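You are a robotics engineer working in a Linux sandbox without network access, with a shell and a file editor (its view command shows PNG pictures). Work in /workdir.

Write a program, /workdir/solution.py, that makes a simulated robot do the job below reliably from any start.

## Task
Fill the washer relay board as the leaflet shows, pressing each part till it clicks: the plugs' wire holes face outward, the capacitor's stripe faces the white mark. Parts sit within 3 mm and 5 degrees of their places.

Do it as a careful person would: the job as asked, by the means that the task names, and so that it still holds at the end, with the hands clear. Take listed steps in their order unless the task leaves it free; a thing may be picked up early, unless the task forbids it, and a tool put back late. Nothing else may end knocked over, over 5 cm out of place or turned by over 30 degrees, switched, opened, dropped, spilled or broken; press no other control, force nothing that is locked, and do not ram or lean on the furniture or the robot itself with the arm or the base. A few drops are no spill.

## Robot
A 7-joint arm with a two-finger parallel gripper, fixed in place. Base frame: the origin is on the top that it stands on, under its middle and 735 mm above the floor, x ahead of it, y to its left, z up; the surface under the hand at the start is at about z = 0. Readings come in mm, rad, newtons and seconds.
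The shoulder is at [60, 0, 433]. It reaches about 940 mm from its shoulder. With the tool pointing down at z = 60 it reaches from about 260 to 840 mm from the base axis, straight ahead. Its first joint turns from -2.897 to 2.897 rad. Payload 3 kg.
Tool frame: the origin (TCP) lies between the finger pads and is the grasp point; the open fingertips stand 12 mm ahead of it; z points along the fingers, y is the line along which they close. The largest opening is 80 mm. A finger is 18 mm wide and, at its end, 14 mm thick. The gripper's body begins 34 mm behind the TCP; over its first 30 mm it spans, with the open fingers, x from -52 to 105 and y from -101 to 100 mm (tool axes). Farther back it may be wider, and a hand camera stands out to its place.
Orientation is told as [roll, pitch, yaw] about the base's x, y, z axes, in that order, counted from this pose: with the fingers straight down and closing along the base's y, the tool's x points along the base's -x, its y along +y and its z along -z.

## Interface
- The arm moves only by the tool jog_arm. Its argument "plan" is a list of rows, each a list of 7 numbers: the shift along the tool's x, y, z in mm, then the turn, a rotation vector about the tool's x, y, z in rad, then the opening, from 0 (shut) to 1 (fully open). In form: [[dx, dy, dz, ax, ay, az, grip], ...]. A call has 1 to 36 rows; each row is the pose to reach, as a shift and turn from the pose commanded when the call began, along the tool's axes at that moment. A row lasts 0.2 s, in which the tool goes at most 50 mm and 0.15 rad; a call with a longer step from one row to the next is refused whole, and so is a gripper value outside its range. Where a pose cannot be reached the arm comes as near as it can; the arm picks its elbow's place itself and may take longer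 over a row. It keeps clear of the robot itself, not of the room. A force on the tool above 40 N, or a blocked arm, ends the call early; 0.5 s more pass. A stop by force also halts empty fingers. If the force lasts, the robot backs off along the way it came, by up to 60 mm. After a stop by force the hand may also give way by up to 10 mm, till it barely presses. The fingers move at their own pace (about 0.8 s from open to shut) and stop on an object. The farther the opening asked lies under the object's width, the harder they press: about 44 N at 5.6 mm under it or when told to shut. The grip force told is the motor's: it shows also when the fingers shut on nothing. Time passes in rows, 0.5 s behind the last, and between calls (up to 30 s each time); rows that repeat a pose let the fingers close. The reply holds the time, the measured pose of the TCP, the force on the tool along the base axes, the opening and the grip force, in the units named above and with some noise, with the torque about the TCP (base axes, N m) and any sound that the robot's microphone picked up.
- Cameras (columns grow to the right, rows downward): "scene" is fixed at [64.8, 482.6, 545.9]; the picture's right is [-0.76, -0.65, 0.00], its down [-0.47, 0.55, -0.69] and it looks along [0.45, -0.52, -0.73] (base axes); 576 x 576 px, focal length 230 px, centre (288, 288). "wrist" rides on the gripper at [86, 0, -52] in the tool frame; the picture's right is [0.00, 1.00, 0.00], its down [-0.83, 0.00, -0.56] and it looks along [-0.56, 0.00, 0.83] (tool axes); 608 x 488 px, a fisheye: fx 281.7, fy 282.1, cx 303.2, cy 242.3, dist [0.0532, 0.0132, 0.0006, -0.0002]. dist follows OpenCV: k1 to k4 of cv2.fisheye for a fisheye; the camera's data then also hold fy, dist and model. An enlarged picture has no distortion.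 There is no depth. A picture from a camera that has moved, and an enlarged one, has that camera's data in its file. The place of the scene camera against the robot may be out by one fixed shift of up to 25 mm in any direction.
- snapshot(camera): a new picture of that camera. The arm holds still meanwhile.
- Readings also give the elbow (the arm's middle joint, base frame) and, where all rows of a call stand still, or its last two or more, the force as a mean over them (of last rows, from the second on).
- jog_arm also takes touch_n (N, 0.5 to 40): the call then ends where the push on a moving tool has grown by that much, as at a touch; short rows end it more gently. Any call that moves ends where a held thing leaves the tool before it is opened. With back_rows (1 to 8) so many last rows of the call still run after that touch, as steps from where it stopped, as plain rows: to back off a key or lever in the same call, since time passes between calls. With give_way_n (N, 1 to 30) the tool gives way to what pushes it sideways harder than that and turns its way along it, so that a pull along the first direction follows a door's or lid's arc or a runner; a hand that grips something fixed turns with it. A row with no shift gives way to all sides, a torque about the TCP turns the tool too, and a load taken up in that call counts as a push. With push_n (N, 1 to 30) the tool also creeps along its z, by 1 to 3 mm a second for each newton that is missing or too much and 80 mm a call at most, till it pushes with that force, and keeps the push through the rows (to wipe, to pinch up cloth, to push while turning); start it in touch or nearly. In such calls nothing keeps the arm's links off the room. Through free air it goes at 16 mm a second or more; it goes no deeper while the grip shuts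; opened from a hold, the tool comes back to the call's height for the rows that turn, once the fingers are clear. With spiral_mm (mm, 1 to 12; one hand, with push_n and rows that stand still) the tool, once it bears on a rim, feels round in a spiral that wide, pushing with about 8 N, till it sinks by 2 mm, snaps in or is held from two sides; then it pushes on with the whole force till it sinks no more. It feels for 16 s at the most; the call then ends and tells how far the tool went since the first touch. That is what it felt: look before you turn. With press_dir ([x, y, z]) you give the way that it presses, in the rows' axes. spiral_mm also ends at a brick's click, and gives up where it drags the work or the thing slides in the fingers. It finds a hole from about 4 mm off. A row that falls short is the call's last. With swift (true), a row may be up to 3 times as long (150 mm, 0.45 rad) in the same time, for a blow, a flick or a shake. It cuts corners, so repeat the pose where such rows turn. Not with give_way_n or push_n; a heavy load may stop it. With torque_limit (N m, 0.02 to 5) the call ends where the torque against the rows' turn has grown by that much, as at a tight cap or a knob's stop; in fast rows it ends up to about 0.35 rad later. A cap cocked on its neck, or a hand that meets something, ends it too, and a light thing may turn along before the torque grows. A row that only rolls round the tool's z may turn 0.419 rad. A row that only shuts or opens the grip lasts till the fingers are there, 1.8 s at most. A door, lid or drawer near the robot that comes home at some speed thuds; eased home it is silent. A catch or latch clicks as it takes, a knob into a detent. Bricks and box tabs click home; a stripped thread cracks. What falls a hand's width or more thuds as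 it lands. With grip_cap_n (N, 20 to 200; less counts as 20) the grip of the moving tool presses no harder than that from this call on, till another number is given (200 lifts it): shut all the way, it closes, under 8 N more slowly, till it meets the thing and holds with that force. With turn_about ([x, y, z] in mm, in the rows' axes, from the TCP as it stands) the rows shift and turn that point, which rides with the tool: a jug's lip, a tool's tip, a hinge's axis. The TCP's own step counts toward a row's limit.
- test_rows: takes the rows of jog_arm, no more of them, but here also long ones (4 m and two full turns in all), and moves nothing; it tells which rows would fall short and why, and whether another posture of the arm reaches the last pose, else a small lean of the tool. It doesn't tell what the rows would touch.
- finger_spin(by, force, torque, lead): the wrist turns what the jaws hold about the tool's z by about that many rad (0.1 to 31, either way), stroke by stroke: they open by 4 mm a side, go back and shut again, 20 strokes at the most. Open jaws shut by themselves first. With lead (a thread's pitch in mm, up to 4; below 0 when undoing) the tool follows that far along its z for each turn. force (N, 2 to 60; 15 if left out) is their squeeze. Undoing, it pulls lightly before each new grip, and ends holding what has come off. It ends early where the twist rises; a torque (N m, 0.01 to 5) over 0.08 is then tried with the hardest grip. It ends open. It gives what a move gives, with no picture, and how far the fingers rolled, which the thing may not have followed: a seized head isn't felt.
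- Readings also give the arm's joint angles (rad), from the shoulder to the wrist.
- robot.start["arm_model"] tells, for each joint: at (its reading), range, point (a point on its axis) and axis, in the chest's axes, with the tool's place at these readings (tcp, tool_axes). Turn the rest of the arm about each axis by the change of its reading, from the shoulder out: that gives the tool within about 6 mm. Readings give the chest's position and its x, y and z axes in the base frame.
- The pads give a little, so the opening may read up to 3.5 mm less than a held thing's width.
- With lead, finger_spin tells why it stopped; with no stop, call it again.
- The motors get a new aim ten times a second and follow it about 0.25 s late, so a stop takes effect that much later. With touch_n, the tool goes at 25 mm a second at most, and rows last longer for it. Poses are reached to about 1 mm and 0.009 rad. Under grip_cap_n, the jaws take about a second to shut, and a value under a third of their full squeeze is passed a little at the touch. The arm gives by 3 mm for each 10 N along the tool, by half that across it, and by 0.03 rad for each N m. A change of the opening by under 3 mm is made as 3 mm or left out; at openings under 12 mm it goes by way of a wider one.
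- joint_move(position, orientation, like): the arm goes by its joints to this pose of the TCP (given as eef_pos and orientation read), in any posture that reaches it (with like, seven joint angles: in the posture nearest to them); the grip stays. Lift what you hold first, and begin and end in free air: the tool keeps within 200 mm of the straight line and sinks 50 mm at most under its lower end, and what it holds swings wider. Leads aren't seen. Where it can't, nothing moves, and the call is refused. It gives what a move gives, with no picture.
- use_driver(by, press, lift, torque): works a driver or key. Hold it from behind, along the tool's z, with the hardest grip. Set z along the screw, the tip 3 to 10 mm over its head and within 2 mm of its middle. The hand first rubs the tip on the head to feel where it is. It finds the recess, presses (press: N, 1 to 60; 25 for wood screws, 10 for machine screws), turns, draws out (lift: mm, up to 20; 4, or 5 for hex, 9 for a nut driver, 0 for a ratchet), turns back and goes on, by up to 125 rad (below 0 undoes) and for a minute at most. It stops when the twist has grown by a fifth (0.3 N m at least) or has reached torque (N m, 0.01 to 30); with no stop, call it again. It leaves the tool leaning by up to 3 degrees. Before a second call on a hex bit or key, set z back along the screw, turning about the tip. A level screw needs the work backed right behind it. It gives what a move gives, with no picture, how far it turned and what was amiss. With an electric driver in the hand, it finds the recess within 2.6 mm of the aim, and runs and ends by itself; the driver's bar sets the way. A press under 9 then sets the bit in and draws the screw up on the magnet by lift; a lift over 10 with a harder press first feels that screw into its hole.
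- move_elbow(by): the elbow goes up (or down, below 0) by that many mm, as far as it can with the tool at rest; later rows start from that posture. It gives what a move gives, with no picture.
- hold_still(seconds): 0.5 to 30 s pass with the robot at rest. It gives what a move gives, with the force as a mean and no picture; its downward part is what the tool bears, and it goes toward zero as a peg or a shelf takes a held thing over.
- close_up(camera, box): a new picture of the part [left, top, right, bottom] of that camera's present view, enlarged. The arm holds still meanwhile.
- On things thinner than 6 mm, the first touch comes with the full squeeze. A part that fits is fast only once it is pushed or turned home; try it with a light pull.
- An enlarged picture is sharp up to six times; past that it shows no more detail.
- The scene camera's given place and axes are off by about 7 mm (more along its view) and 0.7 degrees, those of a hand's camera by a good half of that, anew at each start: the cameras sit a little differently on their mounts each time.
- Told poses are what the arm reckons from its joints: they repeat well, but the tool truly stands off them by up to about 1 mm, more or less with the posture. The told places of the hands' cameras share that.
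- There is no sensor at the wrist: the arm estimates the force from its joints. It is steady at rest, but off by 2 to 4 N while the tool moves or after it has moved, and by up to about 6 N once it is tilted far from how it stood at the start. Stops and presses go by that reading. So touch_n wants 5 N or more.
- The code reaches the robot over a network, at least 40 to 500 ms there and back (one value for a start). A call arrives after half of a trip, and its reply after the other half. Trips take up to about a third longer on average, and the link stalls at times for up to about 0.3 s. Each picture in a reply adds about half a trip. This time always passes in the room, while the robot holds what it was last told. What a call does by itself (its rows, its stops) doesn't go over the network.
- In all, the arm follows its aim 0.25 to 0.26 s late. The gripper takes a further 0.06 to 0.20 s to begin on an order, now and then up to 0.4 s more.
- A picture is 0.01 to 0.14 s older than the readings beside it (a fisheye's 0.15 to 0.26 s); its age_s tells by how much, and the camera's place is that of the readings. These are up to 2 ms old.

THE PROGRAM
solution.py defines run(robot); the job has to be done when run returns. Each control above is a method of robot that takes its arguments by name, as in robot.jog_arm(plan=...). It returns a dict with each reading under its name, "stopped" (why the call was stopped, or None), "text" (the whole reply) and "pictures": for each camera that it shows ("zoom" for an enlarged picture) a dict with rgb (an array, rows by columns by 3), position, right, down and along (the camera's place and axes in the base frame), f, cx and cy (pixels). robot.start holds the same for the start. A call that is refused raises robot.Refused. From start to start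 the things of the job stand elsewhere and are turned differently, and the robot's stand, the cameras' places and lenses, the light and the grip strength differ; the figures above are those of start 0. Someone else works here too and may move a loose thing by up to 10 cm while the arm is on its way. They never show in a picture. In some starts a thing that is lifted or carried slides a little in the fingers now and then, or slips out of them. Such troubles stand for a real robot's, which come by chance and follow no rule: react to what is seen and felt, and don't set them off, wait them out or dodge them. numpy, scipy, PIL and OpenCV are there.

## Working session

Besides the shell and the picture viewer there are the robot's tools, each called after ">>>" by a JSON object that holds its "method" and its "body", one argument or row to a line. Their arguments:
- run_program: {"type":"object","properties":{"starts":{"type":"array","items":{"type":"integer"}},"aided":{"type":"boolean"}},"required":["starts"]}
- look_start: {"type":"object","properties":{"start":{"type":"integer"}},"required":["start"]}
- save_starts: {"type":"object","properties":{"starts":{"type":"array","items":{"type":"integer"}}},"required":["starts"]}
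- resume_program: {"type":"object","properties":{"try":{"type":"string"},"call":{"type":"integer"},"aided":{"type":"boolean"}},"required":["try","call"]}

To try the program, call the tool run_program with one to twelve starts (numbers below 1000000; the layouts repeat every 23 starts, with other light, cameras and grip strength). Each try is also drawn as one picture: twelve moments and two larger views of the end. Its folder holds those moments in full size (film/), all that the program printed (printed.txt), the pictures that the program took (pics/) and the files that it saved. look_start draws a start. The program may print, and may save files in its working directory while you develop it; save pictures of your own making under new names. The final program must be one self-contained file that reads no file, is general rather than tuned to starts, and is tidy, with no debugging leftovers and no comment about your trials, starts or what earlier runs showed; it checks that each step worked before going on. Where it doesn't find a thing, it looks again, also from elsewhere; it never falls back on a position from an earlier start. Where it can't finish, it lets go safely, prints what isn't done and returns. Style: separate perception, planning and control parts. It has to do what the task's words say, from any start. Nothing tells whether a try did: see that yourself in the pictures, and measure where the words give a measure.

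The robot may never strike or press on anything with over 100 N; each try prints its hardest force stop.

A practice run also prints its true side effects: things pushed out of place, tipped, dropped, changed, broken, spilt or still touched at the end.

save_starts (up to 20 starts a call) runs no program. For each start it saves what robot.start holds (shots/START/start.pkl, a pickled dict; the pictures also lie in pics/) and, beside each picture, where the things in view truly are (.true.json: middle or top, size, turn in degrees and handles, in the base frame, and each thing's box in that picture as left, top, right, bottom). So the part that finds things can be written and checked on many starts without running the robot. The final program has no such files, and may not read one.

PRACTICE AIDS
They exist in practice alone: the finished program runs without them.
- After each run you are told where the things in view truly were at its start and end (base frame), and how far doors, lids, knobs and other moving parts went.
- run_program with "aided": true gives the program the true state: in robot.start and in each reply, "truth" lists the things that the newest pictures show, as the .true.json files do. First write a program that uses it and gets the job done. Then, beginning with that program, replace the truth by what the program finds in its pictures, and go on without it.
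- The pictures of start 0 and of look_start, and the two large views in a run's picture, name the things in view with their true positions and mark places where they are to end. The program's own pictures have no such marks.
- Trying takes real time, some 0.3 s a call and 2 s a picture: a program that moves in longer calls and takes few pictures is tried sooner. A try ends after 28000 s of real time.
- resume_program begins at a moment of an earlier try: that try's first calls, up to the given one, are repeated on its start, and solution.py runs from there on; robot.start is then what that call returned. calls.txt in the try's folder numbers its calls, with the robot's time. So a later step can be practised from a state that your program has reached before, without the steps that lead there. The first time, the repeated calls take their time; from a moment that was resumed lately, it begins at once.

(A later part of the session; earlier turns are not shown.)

View /tmp/a.png

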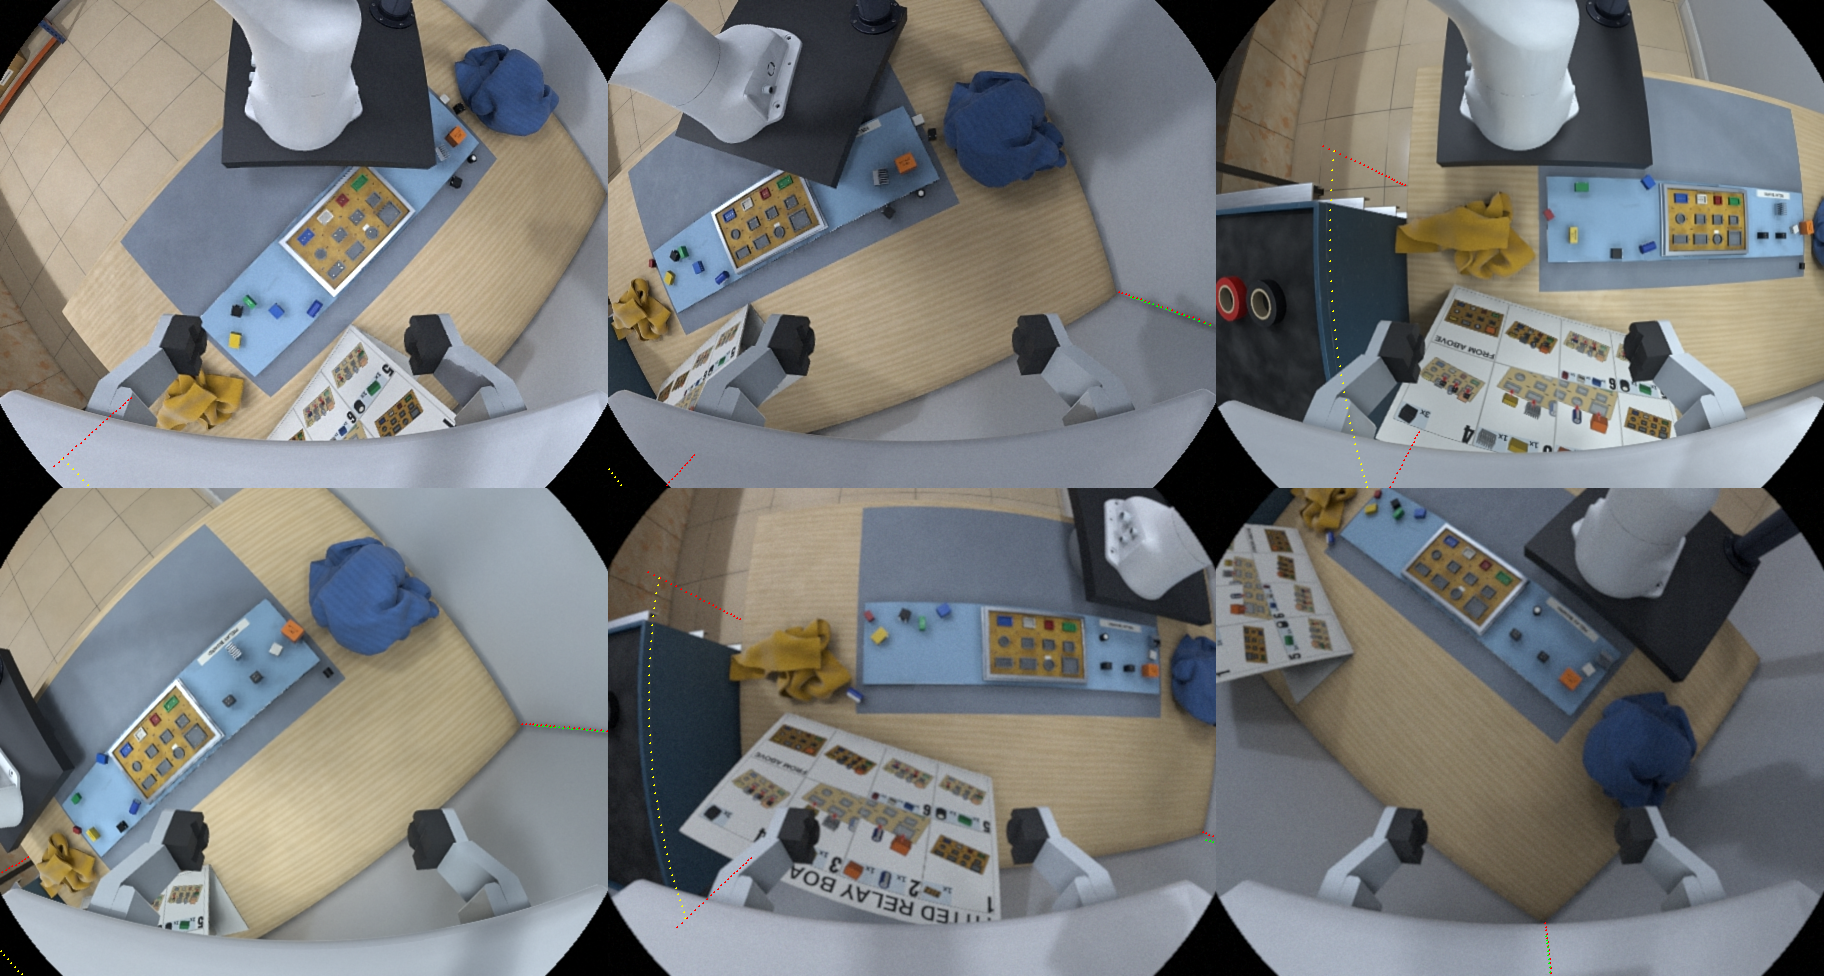

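```bash
cd /workdir && ls && wc -l src/*.py && cat src/q_scene.py
```

```text
build.sh
data
dev
log.txt
pics
runs
shots
solution.py
solution_023.py.txt
src
src_020
src_022
src_023
src_v1
start0
tab.py
tab2.py
   128 src/a_geometry.py
   109 src/b_robot.py
    72 src/c_job.py
   276 src/d_views.py
   137 src/e_board.py
   281 src/f_parts.py
   166 src/g_marks.py
    50 src/h_spots.py
   123 src/i_clutter.py
   203 src/p_motion.py
   201 src/q_scene.py
   328 src/r_moves.py
   259 src/s_slides.py
   119 src/t_arm.py
   277 src/u_observer.py
   253 src/v_hand.py
   135 src/w_job.py
  3117 total


# ======================================================================================
# Planning: what is known of the bench, and from where to look at it
# ======================================================================================

# The arm keeps to the part of the bench round the fixture. These boxes fence it in, in the fixture's first axes.
FENCE = [Box.spanning((-2000, 385, 0), (2000, 900, 2000)), Box.spanning((-1200, -2000, 0), (-610, 900, 2000)),
         Box.spanning((590, -2000, 0), (1500, 900, 260))]
UNSEEN_LEAFLET = Box.spanning((-620, 135, 0), (620, 400, 275))
SOCKET_BLOCK = Box.spanning((*-FRAME.half[:2], 0), (*FRAME.half[:2], SOCKET_TOP))


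@dataclass(eq=False)
class Part:
    """A part on the bench, with the ways in which it was looked at since it last moved and the pictures that show it.

    It is seen once it has been inspected as it lies, sure if that told which way round it lies, and known once its kind
    is beyond doubt.
    """
    kind: Kind
    place: np.ndarray
    seen: bool = False
    sure: bool = False
    known: bool = False
    score: float = 0.0
    socket: Socket = None
    looks: list = field(default_factory=list)
    views: list = field(default_factory=list)
    earlier_places: list = field(default_factory=list)
    last_moved: float = 0.0
    unconfirmed: bool = False
    empty_grips: int = 0

    def doubt(self):
        self.seen, self.sure, self.looks, self.views = False, False, [], []

    @property
    def middle(self):
        return self.place[:3, 3]

    @property
    def box(self):
        return self.kind.box.grown(0 if self.seen else 3).placed(self.place)

    @property
    def skin(self):
        return apply(self.place, part_skin(self.kind))

    @property
    def upright(self):
        return self.place[2, 2] > np.cos(5 * DEG)

    @property
    def rolls(self):
        return self.kind.round and not stands_round(self.kind, self.place)


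class Scene:
    """The fixture, the parts and the other things on the bench."""

    def __init__(self, board, furniture, heaps):
        self.home, self.board, self.heaps = board, board, heaps
        self.furniture = furniture + [box.placed(board) for box in FENCE]
        self.parts = []
        self.mishaps, self.failed_pushes = [], []
        self.kept_free, self.stuck = [], []

    def loose(self, kind=None):
        return [part for part in self.parts if part.socket is None and kind in (None, part.kind)]

    def missing(self):
        return [kind for kind in KINDS
                if sum(part.kind is kind for part in self.parts) < sum(socket.kind is kind for socket in SOCKETS)]

    def empty_sockets(self):
        return [socket for socket in SOCKETS if all(part.socket is not socket for part in self.parts)]

    def move_board(self, board):
        """Takes a new pose of the board, along with the fitted parts and the others that ride on the fixture."""
        riders = self.riders()
        for part in self.parts:
            if part.socket or part in riders:
                part.place, part.views = board @ inverse(self.board) @ part.place, []
        self.board = board

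    def riders(self):
        return [part for part in self.loose() if part.skin[:, 2].min() > PLATE_TOP / 2
                and ground_under(part.middle, self.board)[0] > 0]

    def fitted_boxes(self, board):
        return [part.kind.box.placed(board @ part.socket.seat) for part in self.parts if part.socket]

    def boxes(self, without=None, give=0.0):
        return ([box.placed(self.board) for box in (PLATE, SOCKET_BLOCK)]
                + [part.box for part in self.parts if part is not without]
                + [box.grown(-give / 7) for box in self.furniture])

    def space(self, without=None, give=0.0):
        """What is in the hand's way. Giving makes the heaps smaller, and uses up the margin round the furniture."""
        return Space(self.boxes(without, give), self.heaps, give, self.mishaps)

    def has_part_at(self, point, within):
        return any(np.linalg.norm((part.middle - point)[:2]) < within for part in self.parts)

    def has_room_for(self, part):
        return (not self.has_part_at(part.middle, 12)
                and all(other.box.distance(part.skin).min() > -7 for other in self.parts))

    def is_open_ground(self, point):
        """Whether a point is clear of the heaps and the furniture, so that a part could lie there."""
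        return self.heaps.distance(point) > -5 and all(box.distance(point) > 0 for box in [*self.furniture, PEDESTAL])

    def screens(self, point, without=None, within=110):
        """The parts that may hide something near a point."""
        return [part.box for part in self.parts if part is not without and np.linalg.norm(part.middle - point) < within]

    def screens_of(self, part):
        """What may hide a part: its neighbours, and the frame unless it lies in it."""
        outside = ground_under(part.middle, self.board)[0] <= PLATE_TOP
        return self.screens(part.middle, part) + [FRAME.grown(-1).placed(self.board)] * bool(outside)


@dataclass
class Sight:
    """A way to look at a point: along a bearing and down from an elevation, with the point off the picture's middle."""
    bearing: float
    elevation: float
    distance: float
    cost: float = 0.0
    off_middle: float = 0.0

    def tool(self, point):
        ahead = turn(Z * self.bearing)
        along = ahead @ (np.cos(self.elevation), 0, -np.sin(self.elevation))
        right = ahead @ Y
        axes = np.column_stack([right, np.cross(along, right), along]) @ turn(X * self.off_middle)
        return pose(axes, point - along * self.distance) @ inverse(CAMERA_MOUNT)


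BEARINGS = np.arange(0, 360, 20) * DEG


def plan_look(space, joints, opening, point, sights, load=None, targets=None, screens=()):
    """The way to the cheapest of some sights, or None. Sights from which targets are hidden cost more."""
    options = []
    for sight in sights:
        tool = sight.tool(point)
        hidden = 0.0
        if targets is not None:
            eye = apply(tool, CAMERA_MOUNT[:3, 3])
            hidden = np.any([screen.hides(targets, eye) for screen in [*screens, *BASE_BOXES]], 0).mean()
        if hidden < 0.6:
            options.append((sight.cost + 4 * hidden, tool))
    found = []
    for cost, tool in sorted(options, key=lambda option: option[0]):
        if len(found) >= 14 and cost > min(found)[0] - 0.3:
            break
        reach = space.hand_room(tool, opening, load, coarse=True) > 9 and space.reach(tool, [opening], load=load)
        if reach:
            costs = reach.costs_from(joints)
            found.append((cost + costs.min(), tuple(reach.joints[costs.argmin()])))
    ways = (space.path(joints, np.array(posture), opening, load) for _, posture in sorted(found)[:5])
    return next((way for way in ways if way is not None), None)


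def overhead_sights(height, before=()):
    """Ways to look down on a point, with the fingers hiding other patches than in the views before."""
    return [Sight(bearing, elevation * DEG, height + extra, (90 - elevation) / 25 + extra / 60
                  + sum(4 * max(turn(Z * bearing) @ Y @ view.told[:3, 0], 0) for view in before), -4 * DEG)
            for elevation in (90, 75, 60) for bearing in BEARINGS for extra in (0, 90)]


def board_sights(board, bearing, elevation):
    """Ways to look at the whole board from about one side, which is given in its axes."""
    return [Sight(yaw_of(board) + (bearing + swing) * DEG, (elevation + rise) * DEG, 245 + extra,
                  abs(swing) / 20 + rise / 10 + extra / 50, 4 * DEG)
            for swing in (0, -15, 15, -35, 35) for rise in (0, 10) for extra in (0, 45)]


def profile_sights(board):
    """Ways to look across the fixture's length, from low enough to see how a heap stands beside it."""
    return [Sight(yaw_of(board) + (side + swing) * DEG, elevation * DEG, distance,
                  abs(swing) / 15 + (elevation - 30) / 15, -4 * DEG)
            for side in (-90, 90) for swing in (0, -12, 12, -25, 25)
            for elevation in (30, 40, 52) for distance in (360, 290)]


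def part_sights(part):
    """Ways to look at a part from near by: from above first, then aslant and from other sides than before."""
    sights = []
    for elevation, bearing, distance in itertools.product((78, 60, 45, 35), BEARINGS, (170, 220)):
        along = turn(Z * bearing) @ (np.cos(elevation * DEG), 0, -np.sin(elevation * DEG))
        cost = (distance - 170) / 70 + sum(6 * max(along @ old - 0.72, 0) / 0.28 for old in part.looks)
        if not part.views:
            cost += (78 - elevation) / 22
        else:
            wanted = part.place[:3, 1 if abs(part.place[2, 2]) > 0.7 else 2]
            cost += abs(elevation - 45) / 25 + (len(part.views) < 3) * 1.5 * (1 - abs(unit(along * (1, 1, 0)) @ wanted))
        sights.append(Sight(bearing, elevation * DEG, distance, cost, -4 * DEG if elevation < 70 else 6 * DEG))
    return sights
```

```bash
cd /workdir && cat src/r_moves.py src/p_motion.py
```

```text
# ======================================================================================
# Planning: grips, and where to put a part
# ======================================================================================

PAD = grid(spaced(-8, 8, 1.6), [0], spaced(-4, 11.2, 1.6))
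FITTING_TILTS = np.array([0, -12, 12, -22, 22, -30, 30, 38]) * DEG
GIVES = (0, 14, 30, 50)
TILT_LIMITS = (-30 * DEG, 46 * DEG)


@dataclass
class Move:
    """Taking a part, and bringing it to a socket or to a place on the bench."""
    part: Part
    take: Reach
    bring: Reach
    way: list
    socket: Socket = None

    def __post_init__(self):
        self.held = inverse(self.take.tool) @ self.part.place


def tool_pose(point, closing, tilt, tip, back=0.0):
    """A tool that closes along a bearing, is tilted about that line, and has its fingers' lowest edge at a height.

    A tilt above zero raises the camera. The tool stands over the point, or back from it towards the wrist.
    """
    axes = turn(Z * (closing - np.pi / 2)) @ TOOL_DOWN @ turn(Y * tilt)
    height = tip + FINGERTIP * np.cos(tilt) + 9 * abs(np.sin(tilt))
    return pose(axes, point * (1, 1, 0) + Z * height - back * np.sign(tilt) * turn(Z * closing) @ Y)


def pad_share(kind, held):
    """The share of a pad that bears on a held part."""
    points = apply(inverse(held), PAD)
    inside = kind.box.distance(points) < 0
    if kind.round and abs(held[1, 2]) < 0.7:
        return 2.5 * np.mean(inside & (np.linalg.norm(points[:, :2], axis=1) < 3))
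    return inside.mean()


def span_between_pads(kind, held):
    """From where to where a part reaches along the line on which the fingers close."""
    points = apply(held, part_skin(kind, 1.5))
    across = points[np.abs(points[:, 0]) < max(12, np.abs(points[:, 0]).min() + 3), 1]
    return across.min(), across.max()


def width_of(kind, held):
    return np.ptp(span_between_pads(kind, held))


def nearest_face(kind, place, way):
    """The normal of that face of a placed part which looks most nearly along a way."""
    shares = way @ place[:3, :3]
    if kind.round and abs(shares[2]) < 0.7:
        return unit(way - shares[2] * place[:3, 2])
    axis = np.abs(shares).argmax()
    return place[:3, axis] * np.sign(shares[axis])


def squeezed(kind, held):
    """How a part lies in the tool's frame once the pads have centred it and turned a face their way."""
    return pose(turn_between(nearest_face(kind, held, Y), Y) @ held[:3, :3], held[:3, 3] * (1, 0, 1))


def gripped(kind, held, opening):
    """How a part lies in the tool's frame if the pads have stopped on it at an opening, or None if that can't be."""
    centred = held[:3, 3] * (1, 0, 1)
    trials = (between(squeezed(kind, held), pose(held[:3, :3], centred), share) for share in (0, 0.25, 0.5, 0.75, 1))
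    return next((trial for trial in trials if fits_the_jaws(kind, trial, opening)), None)


def fits_the_jaws(kind, held, opening):
    return -4.0 < opening - width_of(kind, held) < 2.0


def load_of(kind, held):
    return apply(held, part_skin(kind, 5.0))


def taking(space, part, tool, play=(14, 10, 7)):
    """How to take a part with the tool at a pose, or None."""
    held = inverse(tool) @ part.place
    tips = apply(tool, finger_points(20))[:, 2].min()
    width = width_of(part.kind, held)
    if space.hand_room(tool, width + 2) < -FINGER_MARGIN:
        return None
    rise = part.skin[:, 2].max() - tips + 14
    return space.reach(tool, [width + extra for extra in play], rise, load_of(part.kind, held))


def connect(space, part, joints, pairs):
    """The cheapest pair of reaches between which the arm can carry a part, and the way to the first; or None."""
    options = []
    for cost, take, bring in pairs:
        costs = take.costs_from(joints)[:, None] + bring.costs_from(take.joints)
        first, second = np.unravel_index(costs.argmin(), costs.shape)
        options.append((cost + costs.min(), take, bring, take.joints[first], bring.joints[second]))
    around = space.including([part.box])
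    for _, take, bring, first, second in sorted(options, key=lambda option: option[0])[:4]:
        held = inverse(take.tool) @ part.place
        way = around.path(joints, first, take.opening)
        if way and space.path(first, second, width_of(part.kind, held), load_of(part.kind, held)):
            return take, bring, way
    return None


def seating_reaches(space, board, socket):
    """The ways for the hand to hold a part in its socket, with a cost for each; the simplest come first."""
    seat, kind = board @ socket.seat, socket.kind
    closings = np.arange(0, 360, 30 if kind.round else 90) * DEG
    for tilt, closing in itertools.product(FITTING_TILTS, closings):
        for clearance in (3, 7, 11):
            tool = tool_pose(seat[:3, 3], yaw_of(seat) + closing, tilt, SOCKET_TOP + clearance)
            held = inverse(tool) @ seat
            share = pad_share(kind, held)
            width = width_of(kind, held)
            reach = share > 0.22 and space.reach(tool, (width + 9, width + 5), 36, load_of(kind, held), upright=True)
            if reach:
                yield abs(tilt) / (11 * DEG) + max(0.6 - share, 0) * 2 + 0.3 * abs(np.sin(closing)), reach
                break


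def nearest_seat(board, socket, place):
    """Of the poses in which a part may sit in its socket, the nearest to a given one."""
    seat = board @ socket.seat
    spin = yaw_of(inverse(seat) @ place)
    return seat @ flat_pose(0, 0, 0 if socket.kind.keyed else spin if socket.kind.round else spin - wrap(spin, np.pi))


def fitting_pairs(scene, space, part, socket, seatings):
    """Pairs of reaches that take an upright part as it stands and hold it in its socket."""
    standing = flat_pose(*part.middle[:2], yaw_of(part.place), part.middle[2])
    spins = [0] if part.kind.keyed else np.arange(0, 360, 30 if part.kind.round else 180) * DEG
    for (cost, bring), spin in itertools.product(seatings, spins):
        tool = standing @ flat_pose(0, 0, spin) @ inverse(scene.board @ socket.seat) @ bring.tool
        take = taking(space, part, tool)
        if take:
            yield cost, take, bring


def plan_fitting(scene, space, part, socket, seatings, joints):
    pairs = list(itertools.islice(fitting_pairs(scene, space, part, socket, seatings), 14))
    found = connect(space, part, joints, pairs)
    return found and Move(part, *found, socket=socket)


def free_places(scene, part):
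    """Points on the bench or the plate with room round them, the handiest first."""
    places = []
    others = [box for box in scene.boxes(part)[1:]] + [STAND.grown((0, 0, 90))]
    for point in apply(scene.home, grid(np.arange(-375, 376, 30), np.arange(-240, 271, 30), [0])):
        ground, step_distance = ground_under(point, scene.board)
        point[2] = ground
        room = min(scene.heaps.distance(point), *(box.distance(point) for box in others))
        radius = np.linalg.norm(point[:2] - SHOULDER[:2])
        swept = ((ground == 0 or part.kind.round)
                 and any(PLATE.placed(board).distance(point) < 62 for board in scene.kept_free))
        if step_distance > 36 and room > 42 and 220 < radius < 680 and not swept:
            errand = np.linalg.norm(point - part.middle) + 0.7 * np.linalg.norm(point - scene.board[:3, 3])
            places.append((errand / 330 + max(140 - room, 0) / 45 + abs(radius - 420) / 400, point))
    return [point for _, point in sorted(places, key=lambda place: place[0])]


def tipping_angle(kind, rotation, way):
    """How far a part that rests with a rotation can be tipped along a level way before it falls over."""
    return np.arctan2(np.abs(way @ rotation) @ kind.half, depth_below(kind, rotation))


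def tumbling_grips(part):
    """Tilted grips after which a level turn of the wrist sets the part down a quarter turn nearer to upright.

    Gives a cost, the tool's pose, and its tilt on setting down.
    """
    ground = part.skin[:, 2].min()
    if abs(part.place[2, 2]) < 0.5:
        sides = [part.place[:3, 2]]
    else:
        sides = [part.place[:3, axis] * sign for axis in (1, 0) for sign in (1, -1)]
    for side in sides:
        bearing = np.arctan2(side[1], side[0])
        turned = turn(np.cross(unit(side * (1, 1, 0)), Z) * np.pi / 2) @ part.place[:3, :3]
        most = tipping_angle(part.kind, turned, side)
        for tilt, lean, back, tip in itertools.product(np.array([46, 42, -30, -26]) * DEG, np.array([13, 17, 21]) * DEG,
                                                       (1, 3, 5, 7), (1.8, 4, 10.8)):
            last = tilt - np.sign(tilt) * (np.pi / 2 - lean)
            if lean < 0.62 * most and TILT_LIMITS[0] - 0.02 < last < TILT_LIMITS[1] + 0.02:
                tool = tool_pose(part.middle, bearing + np.sign(tilt) * np.pi / 2, tilt, ground + tip, back)
                share = pad_share(part.kind, inverse(tool) @ part.place)
                if share > 0.17 and can_set_down(part, tool, last):
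                    yield 3 * (0.6 - share) + 2 * lean / most, tool, last


def carrying_grips(part):
    """Grips that take a part as it lies; those that are out of line with it swing it round as they shut."""
    skin = part.skin
    flat = [axis for axis in part.place[:3, :3].T if abs(axis[2]) < 0.75]
    aligned = [np.arctan2(axis[1], axis[0]) + turned for axis in flat for turned in (0, np.pi)]
    low, high = skin[:, 2].min(), skin[:, 2].max()
    raised = [tip for tip in (PLATE_TOP + 1.6, SOCKET_TOP + 1.6, high - 9, high - 5) if tip > low + 4]
    tips = sorted({max(low, 0) + 2.2, *raised})
    for closing in aligned + list(np.arange(0, 360, 12) * DEG):
        askew = 0 if stands_round(part.kind, part.place) else min(abs(wrap(closing - other)) for other in aligned)
        offsets = (0, 6, -6, 11, -11) if askew < 7 * DEG else [0]
        for tilt, tip, offset in itertools.product(np.array([0, 14, -14, 28, -27, 40]) * DEG, tips, offsets):
            tool = tool_pose(part.middle + turn(Z * closing) @ Y * offset, closing, tilt, tip)
            tool = tool @ pose(None, Y * np.mean(span_between_pads(part.kind, inverse(tool) @ part.place)))
            share = pad_share(part.kind, inverse(tool) @ part.place)
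            if share > 0.08:
                cost = 4 * max(0.45 - share, 0) + askew / (14 * DEG) + abs(tilt) / (25 * DEG) + abs(offset) / 10
                yield cost, tool, tilt


def lane_grips(part, board):
    """Grips along the lanes between the sockets, for a part that has fallen on the board; a corner may do."""
    if ground_under(part.middle, board)[0] > PLATE_TOP:
        tips = (SOCKET_TOP + 1.6, part.skin[:, 2].max() - 6)
        for bearing, offset, tip in itertools.product(np.arange(0, 360, 90), np.arange(-12, 13, 1.5), tips):
            closing = yaw_of(board) + bearing * DEG
            tool = tool_pose(part.middle + turn(Z * closing) @ Y * offset, closing, 0, tip)
            tool = tool @ pose(None, Y * np.mean(span_between_pads(part.kind, inverse(tool) @ part.place)))
            share = pad_share(part.kind, inverse(tool) @ part.place)
            if share > 0.05:
                yield 3 + 4 * max(0.45 - share, 0) + abs(offset) / 10, tool, 0


def setting_down(kind, held, tilt, point, closing):
    """The tool's pose at which a held part touches the ground at a point."""
    tool = tool_pose(np.zeros(3), closing, tilt, 0)
    return shifted(tool, point - (*(tool @ held)[:2, 3], apply(tool @ held, part_skin(kind))[:, 2].min()))


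def can_set_down(part, tool, tilt):
    """Whether the hand stays off the ground when it sets a part down again at a tilt."""
    trial = setting_down(part.kind, inverse(tool) @ part.place, tilt, np.zeros(3), 0)
    return tilt == 0 or apply(trial, np.concatenate([finger_points(20), BODY_POINTS]))[:, 2].min() > 1.5


def coming_to_rest(kind, place):
    """The pose into which a part falls that is let go while it touches the ground."""
    righting = turn_between(nearest_face(kind, place, Z), Z)
    skin = apply(place, part_skin(kind))
    ground = skin[:, 2].min()
    pivot = skin[skin[:, 2] < ground + 0.3].mean(0)
    middle = pivot + righting @ (place[:3, 3] - pivot)
    return pose(righting @ place[:3, :3], (*middle[:2], ground + depth_below(kind, righting @ place[:3, :3])))


def setting_reaches(scene, space, part, held, tilt, closing, wanted):
    """Ways to set a held part down at a tilt of the tool such that it is wanted where it comes to rest."""
    width, load = width_of(part.kind, held), load_of(part.kind, held)
    for point in free_places(scene, part)[:40]:
        count = 0
        for swing in sorted(np.arange(-180, 180, 30) * DEG, key=abs):
            tool = setting_down(part.kind, held, tilt, point, closing + swing)
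            resting = Part(part.kind, coming_to_rest(part.kind, tool @ held), seen=True)
            reach = space.reach(tool, (width + 16, width + 10), 42, load)
            if reach and reach.costs.min() < 1.5 and wanted(resting):
                yield reach
                count += 1
                if count == 3:
                    break


def emergency_reaches(scene, part, held, tool):
    """A few ways to set a held part down on the face that is nearest to looking down."""
    up = nearest_face(part.kind, tool @ held, Z) @ tool[:3, :3]
    tilt = np.clip(np.arctan2(up[0], -up[2]), *TILT_LIMITS)
    closing, space = np.arctan2(tool[1, 1], tool[0, 1]), scene.space(give=14)
    found = (setting_reaches(scene, space, part, held, angle, closing, lambda _: True) for angle in (tilt, 0))
    return list(itertools.islice(itertools.chain(*found), 0, 9, 3))


def feasible_grips(space, part, grips):
    """Those of some grips that the hand has room for and can set down again: a cost, the reach and the later tilt."""
    for cost, tool, tilt in sorted(grips, key=lambda grip: grip[0] + space.reluctance(grip[1])):
        take = taking(space, part, tool)
        if take and can_set_down(part, tool, tilt):
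            yield cost + take.costs.min(), take, tilt


def plan_setting(scene, space, part, grips, wanted, joints):
    """A move with one of some grips to a free place, or None."""
    grips = sorted(itertools.islice(feasible_grips(space, part, grips), 24), key=lambda grip: grip[0])
    for _, take, tilt in grips[:2] + grips[3::6]:
        held, closing = inverse(take.tool) @ part.place, np.arctan2(take.tool[1, 1], take.tool[0, 1])
        options = itertools.islice(setting_reaches(scene, space, part, held, tilt, closing, wanted), 6)
        found = connect(space, part, joints, [(0.08 * rank, take, reach) for rank, reach in enumerate(options)])
        if found:
            return Move(part, *found)
    return None


def plan_move(scene, part, socket, joints):
    """The next move that brings a part nearer to its socket, or just onto free ground if there is none; or None.

    The heaps have to give only where nothing else will do. A move that gains less is preferred to an awkward one.
    """
    awkward = []
    for give in GIVES:
        space = scene.space(part, give)
        seatings = list(itertools.islice(seating_reaches(space, scene.board, socket), 12)) if socket else []

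        def wanted(resting):
            if any(gap(resting.place, place) @ np.array([1, 45]) < 20 for place in [part.place, *part.earlier_places]):
                return False
            if resting.upright:
                return not socket or any(fitting_pairs(scene, space, resting, socket, seatings[:4]))
            grips = sorted(tumbling_grips(resting), key=lambda grip: grip[0])[:8]
            return any(taking(space, resting, tool) for _, tool, _ in grips)

        def moves():
            if part.upright and part.sure and socket:
                yield plan_fitting(scene, space, part, socket, seatings, joints)
            elif not part.upright and lean_of(part.kind, part.place) < 5 * DEG:
                yield plan_setting(scene, space, part, tumbling_grips(part), wanted, joints)
            grips = [*carrying_grips(part), *lane_grips(part, scene.board)]
            yield plan_setting(scene, space, part, grips, wanted, joints)

        for move in filter(None, moves()):
            if move.take.costs.min() < 1.9:
                return move
            awkward.append((move.take.costs.min() + give / 20 + 0.3 * len(awkward), move))
    return min(awkward, key=lambda entry: entry[0], default=(0, None))[1]


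# ======================================================================================
# Planning: clearances, postures and paths
# ======================================================================================

BODY_POINTS = np.concatenate([box.skin(9) for box in HAND_BODY[:6]] + [box.skin(22) for box in HAND_BODY[6:]])
COARSE_BODY_POINTS = np.concatenate([box.skin(24) for box in HAND_BODY])
OWN_BOXES = [STAND.grown(8), PEDESTAL, COLUMN.grown(8), POLE, Box.spanning((-8, -68, 240), (128, 68, 380)),
             Box.spanning((-40, -100, 370), (160, 100, 500))]
BODY_MARGIN = 3.0
FINGER_MARGIN = 0.8
ARM_MARGIN = 8.0


@functools.lru_cache(maxsize=None)
def finger_points(opening):
    return np.concatenate([box.skin(4) for box in finger_boxes(opening)])


@dataclass
class Reach:
    """A pose of the tool with its opening, the shift from which it comes straight there, and the postures for that."""
    tool: np.ndarray
    opening: float
    back: np.ndarray
    joints: np.ndarray
    costs: np.ndarray

    @property
    def start(self):
        return shifted(self.tool, self.back)

    def costs_from(self, joints):
        return self.costs + 0.3 * np.linalg.norm(self.joints - joints[..., None, :], axis=-1)


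class Space:
    """The things that the robot has to keep clear of: boxes on the bench top, and heaps that may give a little."""

    def __init__(self, boxes, heaps=None, give=0.0, mishaps=()):
        self.things, self.heaps, self.give, self.mishaps = list(boxes), heaps, give, list(mishaps)
        self.boxes = self.things + OWN_BOXES
        self.centres = np.array([box.frame[:3, 3] for box in self.boxes])
        self.axes = np.array([box.frame[:3, :3] for box in self.boxes])
        self.halves = np.array([box.half for box in self.boxes])

    def including(self, boxes):
        return Space(self.things + boxes, self.heaps, self.give, self.mishaps)

    def reluctance(self, tool):
        """An added cost for poses like those at which something went wrong."""
        return 2.0 * sum(distance < 14 + 50 * (old[2, 3] > 90) and angle < 0.3
                         for old in self.mishaps for distance, angle in [gap(tool, old)])

    def distances(self, point):
        beyond = np.abs(np.einsum("nji,nj->ni", self.axes, point - self.centres)) - self.halves
        return np.linalg.norm(np.maximum(beyond, 0), axis=1)

    def room(self, points, limit=40.0):
        """The least distance of the points from anything, told up to a limit."""
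        low, high = points.min(0), points.max(0)
        least = min(limit, low[2], self.heaps.distance(points).min() + self.give if self.heaps else limit)
        reach = self.distances((low + high) / 2) - np.linalg.norm(high - low) / 2
        for index in np.argsort(reach):
            if reach[index] >= least:
                break
            least = min(least, self.boxes[index].distance(points).min())
        return least

    def hand_room(self, tool, opening, load=None, coarse=False):
        """The room to spare round the hand and what it carries; below zero it is too near something."""
        room = self.room(apply(tool, finger_points(round(opening)))) - FINGER_MARGIN
        if room > 0 and load is not None:
            room = min(room, self.room(apply(tool, load)))
        if room > 0:
            room = min(room, self.room(apply(tool, COARSE_BODY_POINTS if coarse else BODY_POINTS)) - BODY_MARGIN)
        return room

    def arm_room(self, joints):
        """The room to spare round the arm's links, for each of many postures."""
        centres, radii = arm_balls(joints)
        room = (centres[..., 2] - radii).min(-1)
        if self.heaps:
            room = np.minimum(room, (self.heaps.distance(centres) - radii).min(-1) + self.give)
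        for box in self.boxes:
            if box.frame[2, 3] + np.abs(box.frame[2, :3]) @ box.half < centres[..., 2].min() - 120:
                continue
            first = 5 if any(box is own for own in OWN_BOXES[4:]) else 0
            room = np.minimum(room, (box.distance(centres) - radii)[..., first:].min(-1))
        return room - ARM_MARGIN

    def good_postures(self, tool):
        """The clear postures for a tool pose and a cost for each; the least awkward comes first."""
        joints = postures(tool)
        joints = joints[(joints[:, 1] > -0.9) & (np.abs(joints[:, 2]) < 1.7) & (joints[:, 5] < 2.25)]
        joints = joints[(np.minimum(joints - JOINT_LOW, JOINT_HIGH - joints) > 0.06).all(1)]
        if len(joints) == 0:
            return joints, np.zeros(0)
        room = self.arm_room(joints)
        slack = np.minimum(joints - JOINT_LOW, JOINT_HIGH - joints)
        cost = (14 * (np.maximum(0.35 - slack, 0) ** 2).sum(1) + 0.5 * joints[:, 2] ** 2
                + np.maximum(35 - room, 0) / 35 + np.maximum(600 - link_poses(joints)[3][:, 2, 3], 0) / 120
                + 4 * np.maximum(0.7 - joints[:, 3], 0))
        order = [index for index in np.argsort(cost) if room[index] > 0]
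        return joints[order], cost[order]

    def reach(self, tool, openings, rise=0.0, load=None, upright=False):
        """How to come to a pose from a height above it, with the first opening that has room; or None."""
        for opening in openings:
            room = self.hand_room(tool, opening)
            if room <= 0:
                continue
            aslant = [tool[:3, 2] * rise / tool[2, 2]] if rise and not upright and -0.98 < tool[2, 2] < -0.5 else []
            for back in [Z * rise] + aslant:
                if (all(self.hand_room(shifted(tool, back * share), opening) > 0 for share in (0.25, 0.5, 0.75) if rise)
                        and self.hand_room(shifted(tool, back), opening, load) > 2):
                    joints, costs = self.good_postures(shifted(tool, back))
                    if rise and len(joints):
                        below, below_costs = self.good_postures(tool)
                        apart = np.abs(joints[:, None] - below).max(-1)
                        costs = (costs + np.where(apart < 0.4, below_costs + apart, np.inf).min(1, initial=np.inf)) / 2
                    if np.isfinite(costs).any():
                        tight = max(2.5 - room, 0) / 2.5 + 0.4 * (opening != openings[0]) + self.reluctance(tool)
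                        tight += self.reluctance(shifted(tool, back)) if rise else 0
                        return Reach(tool, opening, back, joints[np.isfinite(costs)], costs[np.isfinite(costs)] + tight)
        return None

    def way_out(self, tool, opening):
        """The shortest upward shift that takes the hand from a tight place into free air, or None."""
        outward, bare = unit([*(tool[:2, 3] - SHOULDER[:2]), 0]), Space([])
        least = min(bare.hand_room(tool, opening), 0) - 1
        for length, way in itertools.product((20, 45, 70, 100), unit([Z, Z + outward, -tool[:3, 2], Z + 3 * outward])):
            if self.hand_room(shifted(tool, way * length), opening) > 4 and all(
                    bare.hand_room(shifted(tool, way * length * share), opening) > least
                    for share in (0.25, 0.5, 0.75)):
                return way * length
        return None

    def stretch_is_clear(self, start, end, opening, load, margin):
        """Whether the straight way between two postures is clear. The margin grows away from both ends."""
        tools = link_poses(np.linspace(start, end, 9))[-1]
        length = sum(distance + 130 * angle for distance, angle in map(gap, tools[:-1], tools[1:]))
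        shares = np.linspace(0, 1, int(length / 14) + 3)[1:-1]
        joints = start + (end - start) * shares[:, None]
        if self.arm_room(joints).min() < min(self.arm_room(start), 0) - ARM_MARGIN / 2:
            return False
        tools = link_poses(joints)[-1]
        needed = np.minimum(margin, np.minimum(shares, 1 - shares) * length * 0.15)
        order = np.argsort(np.abs(shares - 0.5))
        return all(self.hand_room(tools[i], opening, load, coarse=needed[i] > 9) > needed[i] - 1 for i in order)

    def path(self, start, end, opening, load=None, margin=12.0):
        """Postures that lead from start to end by clear straight stretches, or None."""
        clear = functools.partial(self.stretch_is_clear, opening=opening, load=load, margin=margin)
        if clear(start, end):
            return [end]
        ends = [link_poses(joints)[-1] for joints in (start, end)]
        layers = []
        for joints, tool in zip((start, end), ends):
            outward = unit([*(tool[:2, 3] - SHOULDER[:2]), 0])
            layer = [joints]
            for rise, out in ((45, 0), (20, 50), (100, 20), (100, -60), (60, 100), (190, 0), (190, 80), (280, -40)):
                near = self.nearest_posture(shifted(tool, Z * rise + outward * out), joints)
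                if near is not None and np.abs(near - joints).max() < 1.2:
                    layer.append(near)
            layers.append(layer)
        middle = []
        mean = (start + end) / 2
        tool = link_poses(mean)[-1]
        outward = unit([*(tool[:2, 3] - SHOULDER[:2]), 0])
        for radius, height in itertools.product((270, 340, 420), (110, 190, 300, 400)):
            place = SHOULDER * (1, 1, 0) + outward * radius + Z * height
            near = self.nearest_posture(pose(tool[:3, :3], place), mean)
            if near is not None:
                middle.append(near)
        nodes = layers[0] + layers[1] + middle
        nodes = [joints for index, joints in enumerate(nodes) if index in (0, len(layers[0]))
                 or self.hand_room(link_poses(joints)[-1], opening, load) > margin]
        return shortest_way(nodes, next(i for i, joints in enumerate(nodes) if joints is end), clear)

    def nearest_posture(self, tool, like):
        joints, cost = self.good_postures(tool)
        if len(joints) == 0:
            return None
        return joints[np.argmin(np.linalg.norm(joints - like, axis=1) + 0.15 * cost)]


def shortest_way(nodes, goal, clear):
    """The cheapest chain of clear stretches from the first node to the goal; low ways cost less."""
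    places = link_poses(np.array(nodes))[-1][:, :3, 3]
    queue, reached = [(0.0, 0, [])], set()
    while queue:
        cost, index, way = heapq.heappop(queue)
        if index in reached or (way and not clear(nodes[way[-1]], nodes[index])):
            continue
        reached.add(index)
        if index == goal:
            return [nodes[step] for step in way[1:] + [index]]
        for other in set(range(len(nodes))) - reached:
            step = np.linalg.norm(nodes[other] - nodes[index]) + 0.15 + places[other, 2] / 400
            heapq.heappush(queue, (cost + step, other, way + [index]))
    return None
```

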